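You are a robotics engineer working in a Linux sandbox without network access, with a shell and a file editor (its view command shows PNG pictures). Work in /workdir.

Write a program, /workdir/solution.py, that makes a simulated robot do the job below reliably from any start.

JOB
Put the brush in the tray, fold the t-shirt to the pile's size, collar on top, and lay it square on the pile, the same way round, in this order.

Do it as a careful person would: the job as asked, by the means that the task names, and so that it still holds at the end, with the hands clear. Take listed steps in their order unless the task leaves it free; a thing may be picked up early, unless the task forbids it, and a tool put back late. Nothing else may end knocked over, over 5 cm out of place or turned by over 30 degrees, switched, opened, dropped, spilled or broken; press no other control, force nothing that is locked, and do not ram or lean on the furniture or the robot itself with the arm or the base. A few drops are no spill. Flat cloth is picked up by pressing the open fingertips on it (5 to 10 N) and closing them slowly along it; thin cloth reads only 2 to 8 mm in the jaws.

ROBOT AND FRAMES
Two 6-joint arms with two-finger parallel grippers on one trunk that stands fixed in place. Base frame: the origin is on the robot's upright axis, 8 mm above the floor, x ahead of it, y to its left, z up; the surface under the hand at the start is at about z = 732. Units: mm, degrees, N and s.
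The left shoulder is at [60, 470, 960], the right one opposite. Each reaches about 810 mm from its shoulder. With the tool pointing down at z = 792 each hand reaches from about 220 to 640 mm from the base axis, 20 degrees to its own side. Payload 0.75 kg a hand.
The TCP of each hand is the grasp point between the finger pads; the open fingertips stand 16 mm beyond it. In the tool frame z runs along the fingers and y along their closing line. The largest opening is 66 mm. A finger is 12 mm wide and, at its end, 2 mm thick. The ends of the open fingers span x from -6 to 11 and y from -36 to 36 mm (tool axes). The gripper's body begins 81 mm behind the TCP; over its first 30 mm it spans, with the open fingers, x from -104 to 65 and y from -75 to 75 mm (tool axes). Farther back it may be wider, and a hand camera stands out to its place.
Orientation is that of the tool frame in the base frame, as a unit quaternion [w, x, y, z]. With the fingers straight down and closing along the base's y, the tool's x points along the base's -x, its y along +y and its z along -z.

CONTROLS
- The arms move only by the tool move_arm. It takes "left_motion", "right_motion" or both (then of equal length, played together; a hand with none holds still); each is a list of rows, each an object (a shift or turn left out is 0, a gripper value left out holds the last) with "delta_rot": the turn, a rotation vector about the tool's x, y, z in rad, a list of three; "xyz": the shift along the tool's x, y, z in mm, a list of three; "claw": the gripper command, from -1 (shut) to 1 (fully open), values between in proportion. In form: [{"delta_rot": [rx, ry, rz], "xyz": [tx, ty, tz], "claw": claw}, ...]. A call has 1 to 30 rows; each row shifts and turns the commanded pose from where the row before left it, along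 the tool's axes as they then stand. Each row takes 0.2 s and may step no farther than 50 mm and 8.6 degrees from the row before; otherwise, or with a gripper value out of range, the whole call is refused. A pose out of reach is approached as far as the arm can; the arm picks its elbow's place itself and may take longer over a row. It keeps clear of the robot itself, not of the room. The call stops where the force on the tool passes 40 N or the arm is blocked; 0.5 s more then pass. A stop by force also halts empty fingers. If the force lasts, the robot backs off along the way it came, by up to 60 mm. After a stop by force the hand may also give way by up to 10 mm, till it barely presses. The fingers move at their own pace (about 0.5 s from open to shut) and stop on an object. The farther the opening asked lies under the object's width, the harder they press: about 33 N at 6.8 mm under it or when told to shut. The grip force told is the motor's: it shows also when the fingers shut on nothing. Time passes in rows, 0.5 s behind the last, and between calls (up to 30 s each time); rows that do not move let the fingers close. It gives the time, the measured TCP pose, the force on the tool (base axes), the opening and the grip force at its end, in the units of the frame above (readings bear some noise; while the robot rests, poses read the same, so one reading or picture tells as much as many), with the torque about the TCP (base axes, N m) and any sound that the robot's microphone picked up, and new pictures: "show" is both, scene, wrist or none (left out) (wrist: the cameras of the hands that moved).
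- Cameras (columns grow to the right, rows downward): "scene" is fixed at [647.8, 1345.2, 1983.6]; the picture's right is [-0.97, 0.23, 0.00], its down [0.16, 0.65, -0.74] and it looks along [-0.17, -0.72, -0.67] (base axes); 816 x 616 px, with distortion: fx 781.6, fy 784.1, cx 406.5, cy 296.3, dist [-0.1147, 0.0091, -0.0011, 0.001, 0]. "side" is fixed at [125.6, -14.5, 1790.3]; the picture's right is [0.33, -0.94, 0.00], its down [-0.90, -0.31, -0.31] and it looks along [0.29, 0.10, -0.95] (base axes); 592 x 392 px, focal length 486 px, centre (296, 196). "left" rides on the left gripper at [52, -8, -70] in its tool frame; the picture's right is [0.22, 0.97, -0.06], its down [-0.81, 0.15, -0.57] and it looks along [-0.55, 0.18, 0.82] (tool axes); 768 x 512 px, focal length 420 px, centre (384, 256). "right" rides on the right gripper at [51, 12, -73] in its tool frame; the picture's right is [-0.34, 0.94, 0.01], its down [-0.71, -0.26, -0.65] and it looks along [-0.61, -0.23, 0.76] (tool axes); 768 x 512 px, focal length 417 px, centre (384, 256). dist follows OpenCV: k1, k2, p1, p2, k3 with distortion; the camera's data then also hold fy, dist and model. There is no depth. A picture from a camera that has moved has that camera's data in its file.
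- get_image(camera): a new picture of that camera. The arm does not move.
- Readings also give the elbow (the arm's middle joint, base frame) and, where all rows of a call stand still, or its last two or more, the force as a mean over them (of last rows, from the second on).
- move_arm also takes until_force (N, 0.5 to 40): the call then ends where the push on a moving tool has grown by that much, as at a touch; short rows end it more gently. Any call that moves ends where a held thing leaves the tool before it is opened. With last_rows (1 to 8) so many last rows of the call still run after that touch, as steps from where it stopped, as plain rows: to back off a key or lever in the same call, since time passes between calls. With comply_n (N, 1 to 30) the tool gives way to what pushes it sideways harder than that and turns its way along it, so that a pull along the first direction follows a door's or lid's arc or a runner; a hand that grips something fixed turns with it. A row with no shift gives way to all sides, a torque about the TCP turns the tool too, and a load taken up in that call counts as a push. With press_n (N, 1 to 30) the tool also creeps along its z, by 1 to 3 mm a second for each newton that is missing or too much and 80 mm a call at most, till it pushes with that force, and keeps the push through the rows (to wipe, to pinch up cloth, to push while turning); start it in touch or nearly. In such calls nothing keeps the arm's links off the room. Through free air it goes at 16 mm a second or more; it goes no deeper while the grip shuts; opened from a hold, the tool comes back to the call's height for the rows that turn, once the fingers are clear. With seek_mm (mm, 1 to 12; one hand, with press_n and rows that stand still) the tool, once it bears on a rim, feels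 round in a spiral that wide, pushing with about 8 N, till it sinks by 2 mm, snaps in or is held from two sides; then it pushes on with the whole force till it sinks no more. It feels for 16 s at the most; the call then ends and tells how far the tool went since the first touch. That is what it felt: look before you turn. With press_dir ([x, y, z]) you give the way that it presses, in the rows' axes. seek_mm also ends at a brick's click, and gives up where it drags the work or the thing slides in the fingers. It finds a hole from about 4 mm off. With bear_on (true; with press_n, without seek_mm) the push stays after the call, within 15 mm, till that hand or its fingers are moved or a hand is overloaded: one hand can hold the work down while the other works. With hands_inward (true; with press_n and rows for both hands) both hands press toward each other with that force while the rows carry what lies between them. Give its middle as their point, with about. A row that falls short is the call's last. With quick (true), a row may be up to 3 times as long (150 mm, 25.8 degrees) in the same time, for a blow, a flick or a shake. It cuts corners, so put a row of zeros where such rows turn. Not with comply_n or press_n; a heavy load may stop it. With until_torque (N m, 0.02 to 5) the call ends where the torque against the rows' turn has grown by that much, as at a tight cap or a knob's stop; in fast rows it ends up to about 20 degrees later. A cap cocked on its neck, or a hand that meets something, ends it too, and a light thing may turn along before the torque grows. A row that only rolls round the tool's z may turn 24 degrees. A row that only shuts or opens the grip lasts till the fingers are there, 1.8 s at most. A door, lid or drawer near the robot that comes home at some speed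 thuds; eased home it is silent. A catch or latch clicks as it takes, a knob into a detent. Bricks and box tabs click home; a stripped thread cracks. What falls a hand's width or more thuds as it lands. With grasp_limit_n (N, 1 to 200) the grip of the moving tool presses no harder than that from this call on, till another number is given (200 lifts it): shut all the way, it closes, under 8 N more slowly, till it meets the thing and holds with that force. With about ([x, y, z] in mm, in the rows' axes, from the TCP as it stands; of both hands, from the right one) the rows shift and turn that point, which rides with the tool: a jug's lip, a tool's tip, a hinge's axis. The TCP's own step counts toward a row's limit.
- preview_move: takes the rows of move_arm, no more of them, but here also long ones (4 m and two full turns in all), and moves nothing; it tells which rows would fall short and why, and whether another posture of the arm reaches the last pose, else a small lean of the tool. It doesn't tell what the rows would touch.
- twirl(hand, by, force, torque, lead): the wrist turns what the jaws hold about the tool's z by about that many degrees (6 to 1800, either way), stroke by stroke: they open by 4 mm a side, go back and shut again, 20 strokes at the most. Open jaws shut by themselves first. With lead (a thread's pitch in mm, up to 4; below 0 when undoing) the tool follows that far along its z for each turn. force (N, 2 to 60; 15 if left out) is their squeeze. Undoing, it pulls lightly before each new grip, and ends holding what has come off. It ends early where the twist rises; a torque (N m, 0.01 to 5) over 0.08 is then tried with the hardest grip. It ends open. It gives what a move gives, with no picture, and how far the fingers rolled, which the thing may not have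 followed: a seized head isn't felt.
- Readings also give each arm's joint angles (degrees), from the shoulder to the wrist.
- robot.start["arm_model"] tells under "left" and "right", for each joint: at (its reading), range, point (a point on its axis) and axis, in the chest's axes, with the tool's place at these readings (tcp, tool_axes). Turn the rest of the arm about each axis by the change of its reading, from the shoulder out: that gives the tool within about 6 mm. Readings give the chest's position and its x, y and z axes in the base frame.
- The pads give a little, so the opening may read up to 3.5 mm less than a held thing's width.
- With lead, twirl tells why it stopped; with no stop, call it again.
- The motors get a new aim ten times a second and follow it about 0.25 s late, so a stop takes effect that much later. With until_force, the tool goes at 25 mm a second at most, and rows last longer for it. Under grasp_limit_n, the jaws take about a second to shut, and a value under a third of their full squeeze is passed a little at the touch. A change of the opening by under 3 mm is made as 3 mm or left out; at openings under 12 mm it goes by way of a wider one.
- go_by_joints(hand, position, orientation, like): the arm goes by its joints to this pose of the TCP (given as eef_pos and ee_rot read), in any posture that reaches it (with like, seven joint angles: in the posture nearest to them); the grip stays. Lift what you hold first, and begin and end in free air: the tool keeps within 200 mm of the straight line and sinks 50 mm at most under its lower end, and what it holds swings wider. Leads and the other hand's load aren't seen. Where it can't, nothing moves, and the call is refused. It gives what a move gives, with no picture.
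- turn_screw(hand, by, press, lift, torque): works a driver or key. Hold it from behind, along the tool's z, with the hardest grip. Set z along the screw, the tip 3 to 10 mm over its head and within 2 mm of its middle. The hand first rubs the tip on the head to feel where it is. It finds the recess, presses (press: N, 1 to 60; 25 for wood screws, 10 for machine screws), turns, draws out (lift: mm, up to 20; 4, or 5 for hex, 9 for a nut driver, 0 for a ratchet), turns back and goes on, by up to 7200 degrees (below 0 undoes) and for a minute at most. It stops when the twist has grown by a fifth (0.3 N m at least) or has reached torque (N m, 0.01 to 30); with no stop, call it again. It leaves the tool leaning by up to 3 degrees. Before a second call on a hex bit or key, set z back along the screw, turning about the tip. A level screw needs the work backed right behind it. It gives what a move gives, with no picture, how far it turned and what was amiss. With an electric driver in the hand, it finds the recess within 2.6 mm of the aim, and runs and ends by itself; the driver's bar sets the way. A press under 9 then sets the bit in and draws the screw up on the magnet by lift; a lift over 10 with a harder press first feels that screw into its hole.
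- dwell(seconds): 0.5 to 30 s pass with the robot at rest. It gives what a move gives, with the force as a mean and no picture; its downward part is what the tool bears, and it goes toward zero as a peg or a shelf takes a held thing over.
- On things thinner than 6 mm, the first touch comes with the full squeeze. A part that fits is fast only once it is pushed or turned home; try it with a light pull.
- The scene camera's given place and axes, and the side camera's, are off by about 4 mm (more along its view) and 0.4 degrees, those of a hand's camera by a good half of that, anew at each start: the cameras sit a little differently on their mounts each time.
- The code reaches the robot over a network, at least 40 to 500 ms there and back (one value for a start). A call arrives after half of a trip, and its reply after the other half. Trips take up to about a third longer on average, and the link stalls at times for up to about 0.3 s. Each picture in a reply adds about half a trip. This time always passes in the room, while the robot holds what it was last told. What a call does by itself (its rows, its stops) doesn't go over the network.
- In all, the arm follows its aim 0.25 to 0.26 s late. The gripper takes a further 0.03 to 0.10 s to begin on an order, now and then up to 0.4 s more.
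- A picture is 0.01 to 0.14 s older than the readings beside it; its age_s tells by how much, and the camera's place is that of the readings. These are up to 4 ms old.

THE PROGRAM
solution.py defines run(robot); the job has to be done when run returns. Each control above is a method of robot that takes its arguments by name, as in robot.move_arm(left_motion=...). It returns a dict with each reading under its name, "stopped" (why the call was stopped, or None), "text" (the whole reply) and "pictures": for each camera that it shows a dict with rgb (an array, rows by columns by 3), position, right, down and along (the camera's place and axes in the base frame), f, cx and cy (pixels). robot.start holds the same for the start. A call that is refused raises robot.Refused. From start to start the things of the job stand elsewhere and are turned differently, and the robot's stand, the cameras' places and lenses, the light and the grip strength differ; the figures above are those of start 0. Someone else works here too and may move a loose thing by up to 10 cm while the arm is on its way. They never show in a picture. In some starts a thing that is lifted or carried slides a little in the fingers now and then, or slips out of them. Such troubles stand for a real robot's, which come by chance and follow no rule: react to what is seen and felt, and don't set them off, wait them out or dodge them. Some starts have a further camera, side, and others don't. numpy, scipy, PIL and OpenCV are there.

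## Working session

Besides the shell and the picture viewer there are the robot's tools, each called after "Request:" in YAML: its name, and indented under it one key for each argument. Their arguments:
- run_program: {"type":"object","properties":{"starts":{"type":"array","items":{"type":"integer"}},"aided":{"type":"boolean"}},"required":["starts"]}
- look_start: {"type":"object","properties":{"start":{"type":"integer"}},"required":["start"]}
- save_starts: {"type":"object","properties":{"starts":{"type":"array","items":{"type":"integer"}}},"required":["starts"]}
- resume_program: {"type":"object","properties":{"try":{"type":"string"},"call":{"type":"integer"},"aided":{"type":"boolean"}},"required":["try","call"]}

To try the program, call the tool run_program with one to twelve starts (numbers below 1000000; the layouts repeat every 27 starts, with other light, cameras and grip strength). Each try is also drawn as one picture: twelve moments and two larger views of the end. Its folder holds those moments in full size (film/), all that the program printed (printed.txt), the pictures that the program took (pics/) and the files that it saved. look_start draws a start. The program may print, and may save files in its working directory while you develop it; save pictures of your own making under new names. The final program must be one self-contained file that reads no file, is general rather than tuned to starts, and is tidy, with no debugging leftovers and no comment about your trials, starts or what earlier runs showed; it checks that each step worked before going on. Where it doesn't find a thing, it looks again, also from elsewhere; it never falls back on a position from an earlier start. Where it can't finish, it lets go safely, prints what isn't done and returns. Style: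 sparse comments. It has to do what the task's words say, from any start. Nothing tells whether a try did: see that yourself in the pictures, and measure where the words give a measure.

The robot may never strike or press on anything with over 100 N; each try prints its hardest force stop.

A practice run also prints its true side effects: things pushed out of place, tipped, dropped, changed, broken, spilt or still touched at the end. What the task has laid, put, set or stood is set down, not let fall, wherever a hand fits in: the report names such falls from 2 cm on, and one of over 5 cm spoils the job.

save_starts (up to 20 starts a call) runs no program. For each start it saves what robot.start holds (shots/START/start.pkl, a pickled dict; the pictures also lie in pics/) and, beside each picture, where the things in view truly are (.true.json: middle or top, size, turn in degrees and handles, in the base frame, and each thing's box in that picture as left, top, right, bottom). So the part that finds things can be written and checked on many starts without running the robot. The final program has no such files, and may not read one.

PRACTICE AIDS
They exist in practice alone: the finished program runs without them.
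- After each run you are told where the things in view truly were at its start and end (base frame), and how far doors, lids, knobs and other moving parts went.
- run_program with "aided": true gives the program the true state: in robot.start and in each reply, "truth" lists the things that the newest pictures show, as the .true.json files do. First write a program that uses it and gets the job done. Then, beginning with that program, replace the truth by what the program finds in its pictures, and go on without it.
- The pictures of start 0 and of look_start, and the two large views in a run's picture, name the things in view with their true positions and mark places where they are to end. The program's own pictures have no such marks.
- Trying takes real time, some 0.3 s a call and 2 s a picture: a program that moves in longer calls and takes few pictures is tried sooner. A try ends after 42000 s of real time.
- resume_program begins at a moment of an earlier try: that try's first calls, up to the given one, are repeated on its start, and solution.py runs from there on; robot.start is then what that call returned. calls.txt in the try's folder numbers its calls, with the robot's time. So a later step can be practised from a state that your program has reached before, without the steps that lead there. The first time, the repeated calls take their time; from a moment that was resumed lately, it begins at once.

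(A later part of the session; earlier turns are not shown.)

```bash
cd /workdir && wc -l src/*.py && cat build.sh && cat src/e_job.py
```

```text
  179 src/a_geom.py
  184 src/b_plan.py
  197 src/c_arms.py
  342 src/d_eyes.py
  584 src/e_job.py
 1486 total
#!/bin/sh
cd /workdir; S="src/a_geom.py src/b_plan.py src/c_arms.py src/d_eyes.py src/e_job.py"
if [ "$1" = final ]; then cat $S | grep -v 'NOTE(\|self\.score = \|self\.fits = ' > solution.py
else echo "$1" > dev/cfg.py; cat $S dev/spy.py dev/main.py > solution.py; fi
python3 -c "exec(open('solution.py').read())"


# ---------------------------------------------------------------- the job

FIXED = ("scene", "side")
VIEWING = np.array([down(*angles) for angles in itertools.product(range(0, 360, 15), range(-30, 31, 10), range(-30, 31, 15))])
GRASPING = np.array(list(itertools.product((0, 180), range(-30, 56, 5), range(-35, 36, 5), (0, 20, 40))))
GRASP_AXES = np.array([down(*angles) for angles in GRASPING[:, :3]])


class Job:
    def __init__(self, robot):
        self.robot, self.scene = robot, Scene()
        self.arms = Arms(robot, self.scene.belief)
        self.lenses, self.obstacles = {}, {}
        self.right_limit, self.pile = -600.0, PILE
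        self.clutter = np.zeros(FLOOR_PLAN.shape[:2], bool)
        self.clear = self.home = self.spot = self.dock = None
        self.under_stack = (0, 0, 0)

    # ---- looking and getting about

    def view(self, name, picture):
        on_hand = (self.arms.reading(name), self.arms.width(name)) if name in HANDS else ()
        view = View(self.scene.belief, name, picture, *on_hand)
        if name in self.scene.palettes:
            view.classify(*self.scene.palettes[name])
        if on_hand:
            tip, axes = on_hand[0]
            self.lenses[name] = (view.position - tip) @ axes, view.axes @ (0, -0.17, 0.985) @ axes
        return view

    def look(self, *cameras):
        cameras = [c for c in cameras if c != "side" or c in self.robot.start["pictures"]]
        return [self.view(c, self.robot.get_image(camera=c)["pictures"][c]) for c in cameras]

    def hazards(self):
        """The table, the unknown room beyond its right end, and the things found on it."""
        table, off_clutter = self.scene.table, room_map(self.clutter)

        def surroundings(points):
            height = points[..., 2] - table
            return (cramp(2 * np.minimum(height, points[..., 1] - self.right_limit))
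                    + 4 * cramp(np.maximum(off_clutter(points[..., :2]) - 15, height - 220), 0))
        return [surroundings, *(box(*o) for o in self.obstacles.values())]

    def fly(self, goals, height=130, width=None):
        if not self.arms.fly(goals, self.scene.table + height, self.hazards(), width):
            raise Trouble("an arm is held up on its way")

    def vantage(self, hand, target, distance):
        """A pose from which the hand's camera looks down on target."""
        lens, sight = self.lenses[hand]
        tips = point(target, self.scene.table) - VIEWING @ (lens + distance * sight)
        slant = np.degrees(np.arccos(np.clip(-(VIEWING @ sight)[:, 2], -1, 1)))
        change = np.degrees(Rotation.from_matrix(self.arms.aim(hand).axes.T @ VIEWING).magnitude())
        costs = strain(hand, tips, VIEWING, self.hazards()) + (slant / 18) ** 2 + (change / 90) ** 2
        if costs.min() > UNFIT:
            easy = SHOULDER[hand][:2] + (380, -100 * SIDE[hand])
            return self.vantage(hand, easy + 0.8 * (target[:2] - easy), 0.95 * distance + 15)
        return Pose(tips[costs.argmin()], VIEWING[costs.argmin()])

    def look_down(self, targets, distance, *cameras):
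        self.fly({h: self.vantage(h, target, distance) for h, target in targets.items()}, width=OPEN)
        return self.look(*targets, *cameras)

    def park(self, *hands):
        self.fly({h: Pose(np.array([370, 400 * SIDE[h], self.scene.table + 300]), down(-65 * SIDE[h])) for h in hands}, width=OPEN)

    def stand_aside(self):
        """Takes the left arm out of the fixed cameras' sight of the pile."""
        self.fly({"left": Pose(np.array([340, 480, self.scene.table + 170]), down(-30))})

    def easiest(self, hand, tips, axes, extra=0):
        costs = strain(hand, np.broadcast_to(tips, axes.shape[:-1]), axes, self.hazards()) + extra
        return costs.min(), costs.argmin()

    def approach(self, goals):
        """Brings both hands to neighbouring poses, each from its own side."""
        self.fly({h: Pose(goal.tip + (0, 130 * SIDE[h], 70), goal.axes) for h, goal in goals.items()}, width=OPEN)
        if not self.arms.follow({h: [raised(goal, 40), goal] for h, goal in goals.items()}):
            self.arms.move(goals, step=20)

    def hunt(self, shape, views, hand, targets, **how):
        """Finds a shape in the views, adding views of the targets for as long as it does not show."""
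        for target in targets:
            if self.scene.find(shape, views, **how):
                return
            views += self.look_down({hand: target}, 400, *FIXED)
        if not self.scene.find(shape, views, **how):
            raise Trouble(f"the {shape.name} is not to be seen")

    def has_moved(self, shape, views, besides=()):
        """Judged coarsely, since the hands hide much of the thing; if so, it is found anew."""
        scene, before = self.scene, self.scene.place(shape)
        where = dict(near=before, besides=besides, angles=before[2] + np.arange(-48, 49, 8))
        (score, now), (old_score, _) = (scene.search(shape, views, within=r, **where) for r in (150, 8))
        return score > max(0.7, old_score + 0.15) and norm((now - before)[:2]) > 18 and scene.find(shape, views, **where)

    @staticmethod
    def sweep(hand):
        return [SHOULDER[hand][:2] + r * heading(-SIDE[hand] * a) for r, a in ((330, 30), (400, -5), (580, 10), (600, 35))]

    def survey(self):
        scene = self.scene
        views = [self.view(*item) for item in self.robot.start["pictures"].items()]
        self.park(*HANDS)
        views += self.look(*HANDS, *FIXED)
        scene.learn_colours(views)
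        wide = (50, 35, 25, 16, 10, 6, 4, 4)
        score, shirt = scene.search(SHIRT, views, angles=range(0, 360, 10))
        if score < 0.4:
            shirt = np.array([420, 0, 180])
        views += self.look_down({h: shirt[:2] + (0, 240 * SIDE[h]) for h in HANDS}, 400, *FIXED)
        self.fly({h: Pose(point(shirt[:2] + (-70, 230 * SIDE[h]), scene.table + 170), turn("y", -35) @ down(-90 * SIDE[h], -5))
                  for h in HANDS})
        views += self.look(*HANDS)
        scene.learn_colours(views)
        self.hunt(SHIRT, views, "right", self.sweep("right"), gates=wide, angles=range(0, 360, 6))
        self.hunt(PILE, views, "right", self.sweep("right"), besides=[SHIRT], turns=(0, 180))
        self.hunt(TRAY, views, "left", self.sweep("left"), near=SHOULDER["left"], within=560)
        self.right_limit = scene.outline(PILE)[:, 1].min() - 75
        views += self.look_down({"left": scene.place(TRAY), "right": scene.place(PILE)}, 380, *FIXED)
        self.hunt(PILE, views, "right", [], besides=[SHIRT], turns=(0, 180))
        scene.refine(TRAY, views[-4:])
        self.hunt(BRUSH, views, "right", self.sweep("right")[::-1])
        self.clear, self.clutter = scene.chart(views)

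    # ---- the brush

    def brush_grasp(self, hand, floor):
        """Only the right hand may take the brush off its middle; the left has to fit it into the tray."""
        place, (yaw, pitch, roll, nearer) = self.scene.place(BRUSH), GRASPING.T
        axes = turn("z", place[2]) @ GRASP_AXES
        tips = np.insert(place[:2] - nearer[:, None] * heading(place[2] + yaw), 2, floor + 26, -1) + 8 * axes[..., 2]
        # A hand that leans sideways aims farther, for its upper finger to get over the brush.
        across = point(heading(place[2] + 90), 0)
        tips += 14 * np.outer(axes[..., 2] @ across, across)
        dislike = (pitch / 22) ** 2 + (roll / 12) ** 2 + nearer * (0.4 if hand == "right" else UNFIT)
        cost, i = self.easiest(hand, tips, axes, dislike)
        return cost, Pose(tips[i], axes[i]), pitch[i]

    def draw_brush_in(self):
        """Slides a brush that lies too far off toward the right shoulder, the fingertips on its back."""
        place = self.scene.place(BRUSH)
        out = bearing(place[:2] - SHOULDER["right"][:2])
        tip = point(shifted(place, -35 * heading(out - place[2])[0]), self.scene.table + 38)
        leans = np.arange(10, 66, 3)
        axes = np.array([down(out, lean) for lean in leans])
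        pose = Pose(tip, axes[self.easiest("right", tip, axes, leans / 15)[1]])
        self.drag([pose, moved(pose, point(-80 * heading(out), 0))], BRUSH, PILE, 4, 14)

    def holds_brush(self, hand):
        return 25 < self.arms.width(hand) < 56

    def floor_under(self, place):
        return self.scene.table + 7 * (nearest_on(self.scene.outline(SHIRT), place[None, :2])[0][0] > 0)

    def pick_brush(self, hand):
        """Gives the pitch at which the hand holds the brush, or None if it was not where it was expected."""
        arms, scene = self.arms, self.scene
        expected = scene.place(BRUSH)
        _, grasp, pitch = self.brush_grasp(hand, self.floor_under(expected))
        self.fly({hand: withdrawn(grasp, 85)}, 110, OPEN)
        scene.find(BRUSH, self.look(hand), near=expected)
        off = scene.place(BRUSH) - expected
        if norm(off[:2]) > 20 or abs(wrap(off[2], 180)) > 12:
            return None
        grasp = Pose(grasp.tip + point(off, 0), turn("z", wrap(off[2], 180)) @ grasp.axes)
        for distance, step, within in ((30, 20, 3), (0, 12, 5)):
            if not arms.move({hand: withdrawn(grasp, distance)}, step=step):
                return None
            arms.settle({hand: withdrawn(grasp, distance)}, within)
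        arms.grip(hand, 0)
        NOTE(self, "grasp", {hand: grasp})
        if self.holds_brush(hand):
            arms.move({hand: raised(grasp, 40)}, step=20)
        return pitch if self.holds_brush(hand) else None

    def tray_pose(self, hand, pitch):
        place = self.scene.place(TRAY)
        axes = np.array([down(place[2] + yaw, pitch) for yaw in (0, 180)])
        tips = point(place, self.scene.table + 30) + 8 * axes[..., 2]
        cost, i = self.easiest(hand, tips, axes)
        return Pose(tips[i], axes[i])

    def relay_pose(self, pitch):
        """Where to set the brush down for the left hand to take it upright."""
        options, hazards = [], self.hazards()
        for x, y, yaw in itertools.product(range(340, 481, 20), range(-40, 121, 20), range(0, 91, 15)):
            spot, axes = np.array([x, y]), down(yaw, pitch)
            tip = point(spot, self.floor_under(spot) + 26) + 8 * axes[:, 2]
            cost = strain("right", tip, axes, hazards) + self.easiest("left", tip, np.array([down(yaw), down(yaw + 180)]))[0]
            cost += (norm(spot - self.scene.place(SHIRT)[:2]) / 150) ** 2 + (max(0, self.scene.place(SHIRT)[0] - 70 - x) / 25) ** 2
            options.append((cost + abs(abs(yaw) - 70) / 100, Pose(tip, axes)))
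        return min(options, key=lambda o: o[0])[1]

    def carry_brush(self, hand, goal, height):
        self.arms.fly({hand: raised(goal, height)}, goal.tip[2] + height, self.hazards())
        return self.holds_brush(hand)

    def set_brush_down(self, hand, goal):
        arms = self.arms
        arms.settle({hand: raised(goal, 42)}, along=(1, 1, 0))
        arms.move({hand: raised(goal, 12)}, step=14)
        arms.touch_down({hand: goal}, 6, most=16)
        arms.grip(hand, arms.width(hand) + 14)
        arms.move({hand: withdrawn(goal, 70)}, step=25)

    def deliver_brush(self, hand, pitch):
        """The left hand takes the brush to the tray, the right hand to where the left can reach it."""
        for _ in range(3):
            goal = self.tray_pose(hand, pitch) if hand == "left" else self.relay_pose(pitch)
            if not self.carry_brush(hand, goal, 42):
                return
            if hand == "right" or not self.has_moved(TRAY, self.look(hand, *FIXED)):
                break
        self.set_brush_down(hand, goal)

    def stow_brush(self):
        arms, scene = self.arms, self.scene
        for _ in range(10):
            costs = {h: self.brush_grasp(h, scene.table)[0] for h in HANDS}
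            hand, other = HANDS if costs["left"] < max(4, costs["right"]) else HANDS[::-1]
            if SIDE[other] * arms.pose(other).tip[1] < 330:
                self.park(other)
            far = norm(scene.place(BRUSH)[:2] - SHOULDER[hand][:2]) > 670
            pitch = self.draw_brush_in() if hand == "right" and far and costs[hand] > 9 else self.pick_brush(hand)
            if pitch is not None:
                self.deliver_brush(hand, pitch)
            views = self.look_down({hand: scene.place(BRUSH) if pitch is None else arms.pose(hand).tip}, 300, *FIXED)
            self.hunt(BRUSH, views, hand, self.sweep(hand))
            NOTE(self, "brush", None, (), hand, pitch, round(costs[hand], 1), errs(self))
            if hand == "left":
                scene.find(TRAY, views, near=scene.place(TRAY), holding=[BRUSH])
            if nearest_on(scene.outline(TRAY), scene.outline(BRUSH))[0].min() > 0:
                self.obstacles["tray"] = scene.place(TRAY), scene.size(TRAY) / 2, scene.table + 45
                return
        raise Trouble("the brush does not end up in the tray")

    # ---- the t-shirt

    def room(self, *shapes):
        """Distances from the clutter and these things, and from the table's edges."""
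        blocked = np.any([self.clutter] + [covered(self.scene.outline(shape)) for shape in (TRAY, *shapes)], 0)
        return room_map(blocked), room_map(~self.clear)

    def fold_line(self):
        return shifted(crosswise(self.scene.place(SHIRT)), -PINCH_LINE)

    def draw_shirt_over(self):
        """Finds the flat shirt, and slides it to the right until the right hand reaches its left fold line."""
        scene = self.scene
        for _ in range(4):
            self.park(*HANDS)
            self.hunt(SHIRT, self.look(*HANDS, *FIXED), "right", [scene.place(SHIRT)], near=scene.place(SHIRT),
                      besides=[PILE], angles=scene.place(SHIRT)[2] + np.arange(-24, 25, 6))
            lacking = norm(to_world(self.fold_line(), (0, -112)) - SHOULDER["right"][:2]) - 615
            if lacking < 20:
                return
            spots = to_world(scene.place(SHIRT), [(0, 160), (0, 160 + 1.1 * lacking)])
            self.drag([Pose(point(spot, scene.table + 4), down(90)) for spot in spots], SHIRT, PILE, 6)
        raise Trouble("the t-shirt does not slide within reach")

    def choose_pinch(self):
        def cost(grips):
            return route(stations, grips, self.hazards())[0] + sum((112 - abs(g)) ** 2 for g in grips.values()) / 25 ** 2

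        stations = first_fold(self.fold_line(), np.zeros(3), self.scene.table)[:3]
        return min(({"left": left, "right": right} for left in (112, 95, 80, 62) for right in (-112, -98, -85, -72)), key=cost)

    def first_route(self, spot, grips, facing_as=()):
        return route(first_fold(self.fold_line(), spot, self.scene.table), grips, self.hazards(), facing_as)
< truncated lines 286-321 >
...s, table):
                swing, shift = misread(linkage(hand, *pose), errors)
                return ((corners @ swing[2]).min() + shift[2] - table - thickness) / 1.5
            return (hand + " arm", "table"), misfit
        self.scene.belief.learn([[resting(h) for h in HANDS if self.arms.push(h) > 7]])

    def pinch(self, poses, force, least):
        """Presses both open hands on the shirt, shuts them slowly and lifts a little; tells whether both hold it."""
        arms, on_cloth = self.arms, {h: raised(p[1], 12) for h, p in poses.items()}
        above = {h: raised(p, 22) for h, p in on_cloth.items()}
        arms.move(above, width=OPEN)
        arms.settle(above)
        arms.touch_down(on_cloth, force)
        self.learn_height(1)
        widths = [54, 42, 30, 18, 6, 0, 0]
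        arms.play({h: [raised(arms.command[h], 0.7 * (-1) ** k) for k in range(len(widths))] for h in HANDS}, widths)
        NOTE(self, "pinch", on_cloth)
        if self.holds_cloth(least) and arms.move({h: p[2] for h, p in poses.items()}, step=30) and self.holds_cloth(least):
            return True
        arms.move({h: raised(p, 10) for h, p in on_cloth.items()}, step=20)
        arms.play({h: [arms.command[h]] for h in HANDS}, [OPEN])
        return False

    def let_go(self, back):
        """Opens the upper fingers off the cloth and draws the lower ones out backward."""
        arms = self.arms
        arms.play({h: [gaping(arms.command[h], by) for by in (12, 24)] for h in HANDS}, [22, 34])
        arms.carry({h: [moved(arms.aim(h), point(out * back, up)) for out, up in ((20, 10), (40, 35), (45, 90))]
                    for h in HANDS}, 25)

    def lower(self, poses):
        """Lays the hanging shirt down along these poses, the hands' sag made up for."""
        arms = self.arms
        sag = {h: np.clip(p[0].tip[2] - arms.pose(h).tip[2] - 6, -10, 20) for h, p in poses.items()}
        aims = {h: [raised(pose, sag[h] * np.clip((row[1] - 60) / 200, 0, 1)) for pose, row in zip(p, LAY)]
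                for h, p in poses.items()}
        arms.move({h: p[0] for h, p in aims.items()})
        self.robot.dwell(seconds=0.5)
        NOTE(self, "lay", {h: p[0] for h, p in poses.items()}, FIXED[:1])
        arms.carry({h: p[1:] for h, p in aims.items()}, 21)
        arms.settle({h: p[-1] for h, p in poses.items()}, 4)
        NOTE(self, "laid", {h: p[-1] for h, p in poses.items()}, FIXED + HANDS)

    def lay(self, poses, place):
        """Carries the shirt through the rest of a route and leaves it at place."""
        arms, top = self.arms, -len(LAY)
        arms.carry({h: p[:top + 1] for h, p in poses.items()}, 35)
        self.lower({h: p[top:] for h, p in poses.items()})
        held = self.holds_cloth()
        self.let_go(-heading(place[2]))
        if not held:
            raise Trouble("the t-shirt slipped from the fingers")

    def fold_shirt(self):
        scene = self.scene
        for force, least in ((12, 5), (15, 5), (18, 5), (20, 2)):
            self.draw_shirt_over()
            grips = self.choose_pinch()
            cost = self.choose_places(grips)
            NOTE(self, "plan", None, (), grips, self.spot, self.dock, round(cost, 1))
            if cost > 4 * UNFIT:
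                raise Trouble("the t-shirt is out of reach")
            self.approach({h: p[0] for h, p in self.first_route(self.spot, grips)[1].items()})
            views = self.look(*HANDS, *FIXED)
            if self.has_moved(SHIRT, views, [PILE]):
                continue
            scene.refine(SHIRT, views[:2])
            if self.pinch(self.first_route(self.spot, grips, self.arms.command)[1], force, least):
                poses = self.first_route(self.spot, grips, self.arms.command)[1]
                self.lay({h: p[3:] for h, p in poses.items()}, self.spot)
                return
        raise Trouble("the fingers get no hold of the t-shirt")

    def find_folded(self, views):
        self.hunt(FOLDED, views, "left", [self.spot + (0, 150, 0)], near=self.spot, within=120, besides=[PILE],
                  angles=self.spot[2] - 90 + np.arange(-24, 25, 6), gates=(25, 16, 10, 7, 6))

    def measure_folded(self):
        views = self.look_down({"left": self.spot, "right": self.scene.place(PILE)}, 450, *FIXED)
        self.find_folded(views)
        self.track_pile(self.scene.place(PILE), views)
        NOTE(self, "folded")

    # ---- the pile

    def pile_place(self):
        return shifted(self.scene.place(self.pile), *self.under_stack)

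    def track_pile(self, expected, views=None, besides=(FOLDED,)):
        views = views or self.look_down({"right": expected}, 470, *FIXED)
        self.hunt(self.pile, views, "right", self.sweep("right")[:2], near=expected, within=200, besides=besides,
                  angles=expected[2] + np.arange(-42, 43, 7), least=0.45, gates=(20, 14, 8, 5, 4))

    def stroke_toll(self, way, z, besides):
        """Rates a millimetre of a stroke by the right hand's strain and the room left round the pile."""
        (room, inset), hazards = self.room(*besides), self.hazards()
        tips = np.insert(FLOOR_PLAN[:150:5, :230:5, None], 2, z, -1).repeat(len(way.axes), 2)
        strains = np.dstack([(strain("right", tips, turn("z", angle) @ way.axes, hazards) + way.dislike).min(-1)
                             for angle in range(0, 361, 20)]).clip(0, 70)

        def toll(places, contacts):
            rim = to_world(places[..., None, :], RIM)
            x, y = np.moveaxis(to_world(places, contacts[..., :2]) - FLOOR_PLAN[0, 0], -1, 0) / (5 * CELL)
            lacks = [map_coordinates(strains, (x, y, (places[..., 2] + contacts[..., 2]) % 360 / 20), order=1, cval=70),
                     1.5 * (25 - room(rim).min(-1)), 80 - inset(places[..., :2]), DECK_FRONT + 6 - rim[..., 0].min(-1)]
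            return (20 + (np.maximum(lacks, 0) ** 2).sum(0)) / 5000
        return toll

    def stroke_path(self, way, z, contact, places):
        """The cost and poses of the right hand on the moving pile, with room to come at it and to back off."""
        back = -way.run_up * heading(contact[2])
        places = np.vstack([shifted(places[0], *back), places, shifted(places[-1], *(0.8 * back))])
        tips = np.insert(to_world(places, contact[:2]), 2, z, -1)
        axes = turn("z", places[:, 2:] + contact[2]) @ way.axes[:, None]
        costs = strain("right", np.broadcast_to(tips, axes.shape[:-1]), axes, self.hazards()).max(1) + way.dislike
        change = Rotation.from_matrix(self.arms.aim("right").axes.T @ axes[:, 0]).magnitude()
        best = np.argmin(costs + change ** 2 / 4)
        return costs[best], [Pose(*p) for p in zip(tips, axes[best])]

    def drag(self, path, shape=PILE, other=FOLDED, force=14, width=OPEN):
        arms = self.arms
        self.fly({"right": raised(path[0], 22)}, 110, width)
        arms.settle({"right": raised(path[0], 22)}, 5)
        if self.has_moved(shape, self.look("right", *FIXED), [other]):
            return False
        if arms.move({"right": raised(path[0], 3)}, step=10):
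            arms.rub("right", [raised(p, 3) for p in path], force)
        return True

    def nudge(self, path):
        arms = self.arms
        self.fly({"right": raised(path[0], 30)}, 140, 8)
        arms.move({"right": raised(path[0], 3)}, step=10)
        arms.settle({"right": path[0]})
        if arms.pose("right").tip[2] < path[0].tip[2] + 10:
            cuts = np.linspace(1, len(path) - 1, 3 + int(norm(path[-2].tip - path[1].tip) / 100)).astype(int)
            arms.trace("right", [[glide(*path[:2], 0.6)]] + [path[a:b] for a, b in zip(cuts, cuts[1:])], 12)
        end = moved(arms.pose("right"), path[-1].tip - path[-2].tip + 10 * UP)
        arms.carry({"right": [end, raised(end, 50), raised(end, 100)]}, 25)
        return True

    def next_stroke(self, course, way, z, failed):
        """The contact, the hand's path and the pile's next place, or nothing if it is best left as it lies."""
        place, best, stroke = self.pile_place(), 0, None
        for gain, contact, length in course.strokes(place):
            if gain > best and tuple(contact) not in failed:
                places = slid(place, contact, np.linspace(0, length, 12))
                cost, path = self.stroke_path(way, z, contact, places)
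                if gain - cost / 25 > best:
                    best, stroke = gain - cost / 25, (tuple(contact), path, places[-1])
        return stroke

    def slide_pile(self, goal):
        scene, failed = self.scene, set()
        act, way, z, besides = ((self.drag, DRAGGING, scene.top(PILE), [FOLDED]) if self.pile is PILE
                                else (self.nudge, PUSHING, scene.table + 6, []))
        course = Course(self.pile_place(), goal, way.contacts, self.stroke_toll(way, z, besides))
        for _ in range(14):
            place, stroke = self.pile_place(), self.next_stroke(course, way, z, failed)
            if not stroke or len(failed) > 3:
                return
            contact, path, expected = stroke
            NOTE(self, "stroke", None, (), np.array(contact[:3]), round(norm((expected - place)[:2])), "to", expected.round(), "lean", round(np.degrees(np.arccos(-0.9999 * path[0].axes[2, 2]))))
            if act(path) and self.home is None:
                self.home = place
            self.track_pile(expected, besides=besides)
            budged = norm((self.pile_place() - place)[:2]) > norm((expected - place)[:2]) / 4
            failed = set() if budged else failed | {contact}
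            NOTE(self, "tracked")

    def fetch_pile(self):
        """Only the right hand reaches the pile where it lies, and laying the shirt takes both."""
        self.stand_aside()
        self.slide_pile(self.dock - (0, 0, 90))
        self.park("right")
        self.scene.refine(PILE, self.look_down({"left": self.scene.place(PILE)}, 400, "right"))
        NOTE(self, "tracked")

    def second_route(self, facing_as=()):
        scene = self.scene
        half, taper = scene.size(FOLDED)[1] / 2, scene.belief[FOLDED.name][6]
        spot = shifted(shifted(crosswise(scene.place(FOLDED)), -half, 0, -np.degrees(half * taper / 140)), HALF_WIDTH)
        goal = crosswise(scene.place(PILE))
        hazards = self.hazards() + [box(scene.place(PILE), scene.size(PILE) / 2, scene.top(PILE))]
        return route(second_fold(spot, goal, scene.table, scene.top(PILE)), EDGE_GRIPS, hazards, facing_as)

    def take_edge(self, poses, deeper, least):
        """Slides the lower fingers under the folded shirt's near edge and lifts it; tells whether both hold it."""
        arms, ahead = self.arms, heading(crosswise(self.scene.place(FOLDED))[2])
        inside = {h: gaping(moved(p[2], point(deeper * ahead, -deeper / 3)), 48) for h, p in poses.items()}
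        outside = {h: moved(p, point(-(42 + deeper) * ahead, 0)) for h, p in inside.items()}
        arms.move({h: raised(p, 16) for h, p in outside.items()}, step=25, width=56)
        arms.move({h: raised(p, 2) for h, p in outside.items()}, step=7)
        arms.settle(outside, 2.5)
        arms.move(inside, step=9)
        NOTE(self, "in2", inside)
        widths = [44, 32, 20, 8, 0]
        arms.play({h: [raised(gaping(arms.command[h], max(w, 8) - 56), 1.5 * (w == 0)) for w in widths] for h in HANDS}, widths)
        NOTE(self, "shut2", {h: p[2] for h, p in poses.items()})
        if self.holds_cloth(least) and arms.move({h: p[3] for h, p in poses.items()}, step=30) and self.holds_cloth(least):
            return True
        arms.move({h: raised(p[2], 8) for h, p in poses.items()}, step=15)
        self.let_go(-ahead)
        return False

    def stack_shirt(self):
        scene = self.scene
        for deeper, least in ((0, 4), (4, 4), (8, 4), (12, 2)):
            cost, poses = self.second_route()
            NOTE(self, "plan2", None, (), round(cost, 1))
            if cost > 4 * UNFIT:
                raise Trouble("the pile is out of the left hand's reach")
            self.approach({h: p[0] for h, p in poses.items()})
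            scene.refine(FOLDED, self.look(*HANDS), (10, 6))
            poses = self.second_route(self.arms.command)[1]
            if self.take_edge(poses, deeper, least):
                self.lay({h: p[4:] for h, p in poses.items()}, crosswise(scene.place(PILE)))
                self.park(*HANDS)
                NOTE(self, "stacked", None, FIXED)
                return
            self.park(*HANDS)
            views = self.look_down({"left": self.spot}, 400, "right", *FIXED)
            self.find_folded(views)
            self.track_pile(scene.place(PILE), views)
        raise Trouble("the fingers get no hold of the folded t-shirt")

    def check_stack(self):
        scene, self.pile = self.scene, STACK
        self.stand_aside()
        self.track_pile(scene.place(PILE), besides=())
        NOTE(self, "tracked")
        bare, covered_now = scene.place(PILE), scene.place(STACK)
        shift, turned = to_local(covered_now, bare[:2]), wrap(bare[2] - covered_now[2])
        self.under_stack = np.clip([*shift, turned], (-25, -25, -6), (25, 25, 6))
        if abs(shift).max() > 25 or abs(turned) > 12 or (scene.size(STACK) - scene.size(PILE)).max() > 40:
            raise Trouble("the t-shirt does not lie square on the pile")

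    def return_pile(self):
        if self.home is not None:
            self.slide_pile(self.home)
            off = self.pile_place() - self.home
            if norm(off[:2]) > 45 or abs(wrap(off[2])) > 25:
                raise Trouble("the pile does not go back to its place")

    def leave_off(self):
        """Sets down whatever the hands hold, and takes them clear."""
        arms = self.arms
        holding = {h: arms.aim(h) for h in HANDS if 2 < arms.width(h) < 56 and arms.state[h + "_finger_force"] > 2}
        if holding:
            low = {h: raised(p, min(0, self.scene.table + 85 - p.tip[2])) for h, p in holding.items()}
            arms.touch_down(low, 8, most=min(p.tip[2] for p in low.values()) - self.scene.table - 18)
            arms.play({h: [arms.command[h]] for h in holding}, [OPEN])
        self.park(*HANDS)


def run(robot):
    job = Job(robot)

    def done(aim, *steps):
        try:
            for step in steps:
                step()
        except (Trouble, robot.Refused) as problem:
            print(f"Not done: {aim} ({problem}).")
            return False
        return True

    stages = [("putting the brush in the tray", job.survey, job.stow_brush),
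              ("folding the t-shirt", job.fold_shirt, job.measure_folded),
              ("laying it on the pile", job.fetch_pile, job.stack_shirt, job.check_stack)]
    for i, (_, *steps) in enumerate(stages):
        if not done(", ".join(stage[0] for stage in stages[i:]), *steps):
            done("letting go", job.leave_off)
            break
    done("sliding the pile back", job.return_pile)
    done("taking the hands clear", job.leave_off)
```

```bash
cd /workdir && cat src/a_geom.py src/b_plan.py
```

```text
"""Put the brush in the tray, fold the t-shirt with both hands and lay it on the pile."""
import contextlib
import itertools
from collections import namedtuple

import cv2
import numpy as np
from scipy.ndimage import map_coordinates
from scipy.spatial.transform import Rotation

HANDS = ("left", "right")
SIDE = {"left": 1, "right": -1}
UP = np.array([0.0, 0.0, 1.0])

SHOULDER = {h: np.array([60.0, 470.0 * SIDE[h], 960.0]) for h in HANDS}
UPPER_ARM, FOREARM, WRIST_TO_TIP, TCP_TO_TIP, OPEN = 305.9, 300.0, 216.0, 16.0, 66.0
DECK_FRONT, DECK_TOP, ELBOW_ROOM, TABLE_HEIGHT = 182.0, 856.0, 685.0, 736.0
UNFIT = 1000.0
LOWEST_UPPER_ARM = np.radians(8.8)
HAND_CORNERS = np.array([[65, 20, -82], [65, -20, -82], [-104, 0, -112], [-125, 0, -150], [0, 75, -100], [0, -75, -100],
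                         [0, 70, -62], [0, -70, -62], [0, 50, -45], [0, -50, -45], [40, 0, -230], [-40, 0, -230]])

# A hand's pose is given by the point between its fingertips and the tool's axes.
Pose = namedtuple("Pose", "tip axes")


class Trouble(Exception):
    """A step cannot be finished."""


# ---------------------------------------------------------------- geometry

def dot(a, b):
    return (a * b).sum(-1)


def norm(a):
    return np.linalg.norm(a, axis=-1)


def wrap(angle, period=360):
    return (angle + period / 2) % period - period / 2


def heading(angle):
    return np.stack([np.cos(np.radians(angle)), np.sin(np.radians(angle))], -1)


def bearing(v):
    return np.degrees(np.arctan2(v[1], v[0]))


def point(xy, z):
    return np.array([xy[0], xy[1], z], float)


def turn(axis, angle):
    return Rotation.from_euler(axis, angle, degrees=True).as_matrix()


def down(yaw=0, pitch=0, roll=0):
    """Fingers down, the camera looking toward yaw; pitch leans them that way, roll to the left of it."""
    return turn("z", yaw) @ np.diag([-1.0, 1.0, -1.0]) @ turn("YX", [-pitch, -roll])


def to_world(place, local):
    """A place is x, y and a heading; local points lie along that heading and to its left."""
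    local, ahead = np.asarray(local, float), heading(place[..., 2])
    return place[..., :2] + local[..., :1] * ahead + local[..., 1:] * ahead[..., ::-1] * (-1, 1)


def to_local(place, xy):
    c, s = heading(place[2])
    return (np.asarray(xy, float) - place[:2]) @ np.array([[c, -s], [s, c]])


def shifted(place, ahead, left=0, angle=0):
    return np.append(to_world(place, (ahead, left)), place[2] + angle)


def mirrored(half):
    return np.array(half + [(a, -b) for a, b in half[::-1] if b], float)


def rectangle(length, width, corner=0.5):
    a, b = length / 2, width / 2
    return mirrored([(a, b - corner), (a - corner, b), (corner - a, b), (-a, b - corner)])


def nearest_on(outline, points):
    """For each point: how deep it lies inside a counter-clockwise outline, the nearest spot and its inward normal."""
    edge = np.roll(outline, -1, 0) - outline
    d = points[:, None] - outline
    offsets = d - np.clip(dot(d, edge) / dot(edge, edge), 0, 1)[..., None] * edge
    offset = offsets[np.arange(len(points)), dot(offsets, offsets).argmin(1)]
    left = edge[:, 0] * d[..., 1] > edge[:, 1] * d[..., 0]
    crossed = ((d[..., 1] < 0) != (d[..., 1] < edge[:, 1])) & (left == (edge[:, 1] > 0))
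    depth = np.where(crossed.sum(1) % 2, 1, -1) * (norm(offset) + 1e-9)
    return depth, points - offset, offset / depth[:, None]


def gap_between(a, b):
    """Clearance between two convex outlines; a may be a stack of shifted copies."""
    first = a.reshape(-1, *a.shape[-2:])[0]
    edges = np.vstack([np.roll(p, -1, 0) - p for p in (first, b)])
    normals = (edges[:, ::-1] * [1, -1] / norm(edges)[:, None]).T
    pa, pb = a @ normals, b @ normals
    return np.maximum(pa.min(-2) - pb.max(0), pb.min(0) - pa.max(-2)).max(-1)


def linkage(hand, tip, axes):
    """A point and the axis of each joint, elbow up, for these poses."""
    along, shoulder = np.broadcast_to(axes[..., 2], tip.shape), SHOULDER[hand]
    wrist = tip - WRIST_TO_TIP * along
    d = wrist - shoulder
    r, span = norm(d[..., :2]), norm(d)
    fold = np.arccos(np.clip((span ** 2 + FOREARM ** 2 - UPPER_ARM ** 2) / (2 * span * FOREARM), -1, 1))
    slope, out = (np.arctan2(d[..., 2], r) - fold)[..., None], d * [1, 1, 0] / r[..., None]
    ahead, beside = np.cos(slope) * out + np.sin(slope) * UP, np.cross(UP, out)
    hinge = np.cross(ahead, along) + 1e-9 * beside
    return ((shoulder, shoulder, wrist - FOREARM * ahead, wrist, wrist, wrist),
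            (UP, beside, beside, ahead, hinge / norm(hinge)[..., None], along))


def misread(joints, errors):
    """Turn and shift from where a hand is read to where it is, given six joint offsets and the base's shift."""
    turns = Rotation.from_rotvec(np.array(joints[1]) * errors[:6, None], degrees=True).as_matrix()
    swing, shift = np.eye(3), errors[6:]
    for pivot, step in zip(joints[0], turns):
        swing, shift = swing @ step, shift + swing @ (pivot - step @ pivot)
    return swing, shift


def reach_left(d):
    """How much farther a wrist could go that lies at d from its shoulder."""
    r, z = norm(d[..., :2]), d[..., 2]
    from_elbow = np.hypot(r - UPPER_ARM * np.cos(LOWEST_UPPER_ARM), z - UPPER_ARM * np.sin(LOWEST_UPPER_ARM))
    return np.where(np.arctan2(z, r) > LOWEST_UPPER_ARM, UPPER_ARM + FOREARM - norm(d), FOREARM - from_elbow)


def last_joint(hand, joints, axes):
    hinge = joints[1][4]
    return -SIDE[hand] * np.degrees(np.arctan2(dot(hinge, axes[..., 0]), dot(hinge, axes[..., 1])))


def slack(joints, twist):
    """Room (about mm) left to the arm's reach and to the limits of its joints."""
    (shoulder, _, _, wrist, _, _), (_, beside, _, ahead, hinge, along) = joints
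    d = wrist - shoulder
    roll, bend = np.degrees(np.arccos(np.clip([dot(hinge, beside), dot(along, ahead)], -1, 1)))
    return np.min([reach_left(d), norm(d[..., :2]) - 90, norm(d) - 130,
                   2 * (140 - roll), 3 * (122 - bend), 4 * (bend - 8), 4 * (166 - abs(twist))], 0)


def cramp(room, refusal=UNFIT):
    """A cost that is nothing with room to spare and rises steeply as it runs out."""
    return (np.maximum(35 - room, 0) / 20) ** 2 + (room < 5) * refusal


def box(place, half, top):
    """An obstacle, as a function that gives the cost of points near it."""
    def cost(points):
        beside = abs(to_local(place, points[..., :2])) - half
        return cramp(2 * np.maximum(np.maximum(beside[..., 0], beside[..., 1]), points[..., 2] - top))
    return cost


def off_deck(points):
    return np.maximum(points[..., 0] - DECK_FRONT, points[..., 2] - DECK_TOP).min(-1)


def strain(hand, tip, axes, obstacles, twist_near=0):
    """The cost of a pose, its last joint turned toward twist_near, by its nearness to limits and obstacles."""
    joints = linkage(hand, tip, axes)
    twist = twist_near + wrap(last_joint(hand, joints, axes) - twist_near)
    corners = tip[..., None, :] + HAND_CORNERS @ np.swapaxes(axes, -1, -2)
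    elbow = joints[0][2] - 55 * np.cross(joints[1][1], UP) + (0, 45 * SIDE[hand], 0)
    room = np.min([slack(joints, twist), 2 * off_deck(corners), 2 * (ELBOW_ROOM - abs(elbow[..., 1]))], 0)
    return np.max([cramp(room)] + [np.maximum(cost(corners).max(-1), cost(elbow)) for cost in obstacles], 0)


# ---------------------------------------------------------------- two-handed routes

# One station of both hands along a fold line. The place's heading points from that line into the shirt;
# roll is the lean wanted that way and leeway how far it may be missed. The left hand's fingers point
# toward the right hand by at least pitch, and it is higher by tilt.
Station = namedtuple("Station", "place z roll leeway pitch tilt", defaults=[-90, 0])

FACINGS = np.array([-90, 90])
ROLLS, PITCHES, SKEWS = np.arange(-10, 81, 10), np.arange(-30, 51, 10), np.arange(-30, 31, 10)
LEANS = {h: np.array([[[[turn("y", -roll) @ down(facing * SIDE[h] + skew, pitch) for skew in SKEWS]
                        for pitch in PITCHES] for roll in ROLLS] for facing in FACINGS]) for h in HANDS}
LEAN_STEPS = [np.where(abs(d) > most, UNFIT, (d / scale) ** 2) for d, scale, most in (
    (ROLLS[:, None] - ROLLS, 25, 20), (PITCHES[:, None] - PITCHES, 8, 10), (SKEWS[:, None] - SKEWS, 14, 10))]


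def cheapest_leans(costs):
    """Cheapest smooth sequence through costs[station, facing, roll, pitch, skew]."""
    totals = [costs[0]]
    for cost in costs[1:]:
        best = totals[-1]
        for step in LEAN_STEPS:
            best = (np.moveaxis(best, 1, -1)[..., None] + step).min(-2)
        totals.append(best + cost)
    picks, change = [], 0
    for total in totals[::-1]:
        facing, i, j, k = pick = np.unravel_index(np.argmin(total + change), total.shape)
        picks.append(pick)
        change = sum(np.ix_(1e9 * (np.arange(2) != facing), LEAN_STEPS[0][i], LEAN_STEPS[1][j], LEAN_STEPS[2][k]))
    return totals[-1].min(), picks[::-1]


def route(stations, grips, obstacles, facing_as=()):
    """Cost and poses of both hands through the stations; grips tells where each holds along the line."""
    frames = turn("z", [[s.place[2]] for s in stations])
    roll, pitch, skew = np.ix_(ROLLS, PITCHES, SKEWS)
    liking = np.array([((roll - s.roll) / (s.leeway + 0.3)) ** 2 + (skew / (s.leeway + 12)) ** 2
                       + (pitch / (2 * s.leeway + 22)) ** 2 for s in stations])[:, None]
    # Each hand keeps to its own side of a plane between them, which leans toward the robot as they do.
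    parting = np.array([(0, 1, -0.45 * heading(s.place[2])[1]) for s in stations])
    tips, costs, bulge = {}, {}, {}
    for h in HANDS:
        tips[h] = np.array([point(to_world(s.place, (0, grips[h])), s.z + SIDE[h] * s.tilt / 2) for s in stations])
        axes = frames[:, None, None, None, None] @ LEANS[h]
        everywhere = np.broadcast_to(tips[h][:, None, None, None, None], axes.shape[:-1])
        twists = np.array([50 + SIDE[h] * s.place[2] + FACINGS for s in stations])[..., None, None, None]
        costs[h] = liking + strain(h, everywhere, axes, obstacles, twists)
        if h == "left":
            inward = -np.degrees(np.arcsin(LEANS[h][..., 1, 2]))
            costs[h] += [(np.minimum(inward - s.pitch, 0) / 4) ** 2 + (s.pitch > 0) * (skew / 8) ** 2 for s in stations]
        if h in facing_as:
            costs[h][0, axes[0, ..., 0] @ facing_as[h].axes[:, 0] < 0] += 100 * UNFIT
        bulge[h] = (-SIDE[h] * np.einsum("si,...ij->s...j", parting, LEANS[h]) @ HAND_CORNERS.T).max(-1)
    between = grips["left"] - grips["right"] - 12
    options = []
    for share in (0.3, 0.4, 0.5, 0.6, 0.7):
        options.append({h: cheapest_leans(costs[h] + UNFIT * (bulge[h] > part * between))
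                        for h, part in zip(HANDS, (share, 1 - share))})
    best = min(options, key=lambda o: o["left"][0] + o["right"][0])
    poses = {h: [Pose(tip, frame @ LEANS[h][pick]) for tip, frame, pick in zip(tips[h], frames, best[h][1])]
             for h in HANDS}
    return best["left"][0] + best["right"][0], poses


# Rows of: distance ahead of the folded shirt's middle, height, roll, leeway.
# LAY lowers the hanging shirt in a Z, so that both sides end up under its front. TAKE slides under its near edge.
HALF_WIDTH, PINCH_LINE = 114, 127
LAY = [(-143, 425, 40, 30), (-23, 365, 40, 30), (40, 298, 40, 30), (97, 228, 40, 30), (83, 174, 40, 30),
       (0, 127, 40, 25), (-57, 74, 40, 20), (-91, 22, 40, 12)]
TAKE = [(-HALF_WIDTH - 5, 70, 40, 20), (-HALF_WIDTH - 5, 22, 40, 8), (25 - HALF_WIDTH, 8, 40, 6, 30), (-82, 70, 40, 30)]
EDGE_GRIPS = {"left": 120, "right": -110}


def crosswise(place):
    """A garment's place, headed across it from the edge that the hands hold; its collar is then on the right."""
    return point(place, wrap(place[2] + 90))


def stations_over(place, z, rows):
    return [Station(shifted(place, ahead), z + height, *leans) for ahead, height, *leans in rows]


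def laying(place, z, tilt):
    """The tilt makes the shirt hang straight, and fades as it comes down."""
    return [s._replace(tilt=tilt * np.clip((s.z - z - 40) / 250, 0, 1)) for s in stations_over(place, z, LAY)]


def first_fold(line, spot, z):
    """Stations that pinch the flat shirt on a fold line, lift and turn it, and lay it down at spot."""
    lay = laying(spot, z, 3)
    lift = [Station(line + share * (lay[0].place - line), z + 60 + (lay[0].z - z - 60) * share ** 1.3,
                    min(35, 70 * share), 35) for share in (0, 0.2, 0.4, 0.6, 0.8)]
    return [Station(line, z + 45, 0, 10), Station(line, z - 8, 0, 0)] + lift + lay


def second_fold(spot, goal, z, top):
    """Stations that take the folded shirt by its near edge, lift it clear and lay it on the pile."""
    lay, high = laying(goal, top, -15), shifted(spot, -100)
    lift = [Station(shifted(spot, -55), z + 250, 45, 35), Station(high, z + 415, 40, 40),
            Station((high + lay[0].place) / 2, lay[0].z + 25, 40, 40)]
    return stations_over(spot, z, TAKE) + lift + lay


# ---------------------------------------------------------------- sliding the pile

# A contact is a spot and the direction of the force, in the pile's axes, and the radius of gyration that goes with
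# it. Stances are tool axes for a force along x, each with its dislike. Dragging presses on the pile's top;
# pushing meets its side just above the table, which leaves a shirt on it undisturbed.
Way = namedtuple("Way", "contacts axes dislike run_up")
TOP = [(x, y, angle, 136) for x in (-95, 0, 95) for y in (-62, 0, 62)
       for angle in range(0, 360, 30) if heading(angle) @ (x, y) > -10]
SIDES = ([(x, -117 * side, 90 * side, 120) for x in range(-96, 97, 24) for side in (1, -1)]
         + [(x, y, angle, 120) for x, angle in ((-146, 0), (152, 180)) for y in range(-81, 82, 27)])
UPRIGHT = [(down(yaw, pitch), abs(pitch) / 15) for yaw in range(0, 360, 45) for pitch in (-15, 0, 15)]
LEANING = [(down(90 - 90 * flip, flip * lean, roll), ((lean - 34) / 11) ** 2 + (roll / 20) ** 2)
           for flip in (1, -1) for lean in (10, 18, 26, 34) for roll in range(-28, 29, 14)]
DRAGGING = Way(np.array(TOP), *map(np.array, zip(*UPRIGHT)), 0)
PUSHING = Way(np.array(SIDES), *map(np.array, zip(*LEANING)), 30)
RIM = mirrored([(141, 0), (141, 62), (122, 112), (0, 112), (-141, 110), (-141, 0)])
LENGTHS = np.array([-20, 16, 26, 38, 52, 68, 86, 106, 128, 152, 180])
MESH = np.array([15.0, 15.0, 6.0])


def slid(places, contacts, length):
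    """The pile's places after strokes of this length: it moves along the force and turns with its lever."""
    x, y, angle, gyration = contacts.T
    swing = np.degrees(length * dot(heading(angle), np.stack([-y, x], -1)) / gyration ** 2)
    chord = (length * np.sinc(swing / 360))[..., None] * heading(angle + swing / 2)
    return np.concatenate([to_world(places, chord), (places[..., 2] + swing)[..., None]], -1)


def blurred(table, sigma):
    """A smoothed copy of a table, on a mesh three times as fine."""
    for n in table.shape:
        weights = np.exp(-((np.arange(n)[:, None] - np.arange(3 * n) / 3) / sigma) ** 2 / 2)
        table = np.tensordot(table, weights / weights.sum(0), (0, 0))
    return table


class Course:
    """The cost, in strokes, of sliding the pile to a goal from any place on the way, found by value iteration."""

    def __init__(self, start, goal, contacts, toll):
        self.goal, self.contacts = goal, contacts
        way = np.round(self.amiss(start) / MESH)
        self.low, self.shape = np.minimum(way, 0) - 9, abs(way).astype(int) + 19
        self.toll = lambda at, contact: toll(at, contact) + (abs(self.amiss(at) / MESH - way / 2) > abs(way) / 2 + 8.5).any(-1)
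        places = goal + MESH * (self.low + np.indices(self.shape).reshape(3, -1).T)
        strokes = []
        for contact in contacts:
            ends = slid(places, contact, LENGTHS[:, None])
            strokes.append((self.cells(ends, 3), self.price(self.toll(places, contact)[self.cells(ends, 1)])))
        value = staying = self.regret(places)
        for _ in range(12):
            # The longer a stroke, the farther it may go astray.
            self.expected = np.float32([blurred(value.reshape(self.shape), 0.5 + abs(length) / 240).ravel() for length in LENGTHS])
            value = np.min([staying] + [self.cost(*stroke).min(0) for stroke in strokes], 0)

    def amiss(self, places):
        return np.concatenate([places[..., :2] - self.goal[:2], wrap(places[..., 2:] - self.goal[2])], -1)

    def cells(self, places, fineness):
        cells = np.round(fineness * (self.amiss(places) / MESH - self.low)).astype(int)
        return np.int32(np.ravel_multi_index(np.moveaxis(cells, -1, 0), fineness * self.shape, "clip"))

    def regret(self, places):
        off = norm(self.amiss(places) / (16, 16, 7))
        return np.minimum(off ** 3, 16 * off)

    @staticmethod
    def price(tolls):
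        """The first length only stands for the run-up."""
        return np.float32(np.where(LENGTHS > 0, 1, UNFIT)[:, None] + np.cumsum(tolls * np.gradient(LENGTHS)[:, None], 0))

    def cost(self, cells, price):
        return price + np.take_along_axis(self.expected, cells, 1)

    def strokes(self, place):
        """Expected gain, contact and length of the most promising strokes from a place."""
        ends = slid(place, self.contacts, LENGTHS[:, None])
        gains = self.regret(place) - self.cost(self.cells(ends, 3), self.price(self.toll(ends, self.contacts)))
        best = np.unravel_index(np.argsort(-gains, None)[:60], gains.shape)
        return [(gains[i, j], self.contacts[j], LENGTHS[i]) for i, j in zip(*best)]
```

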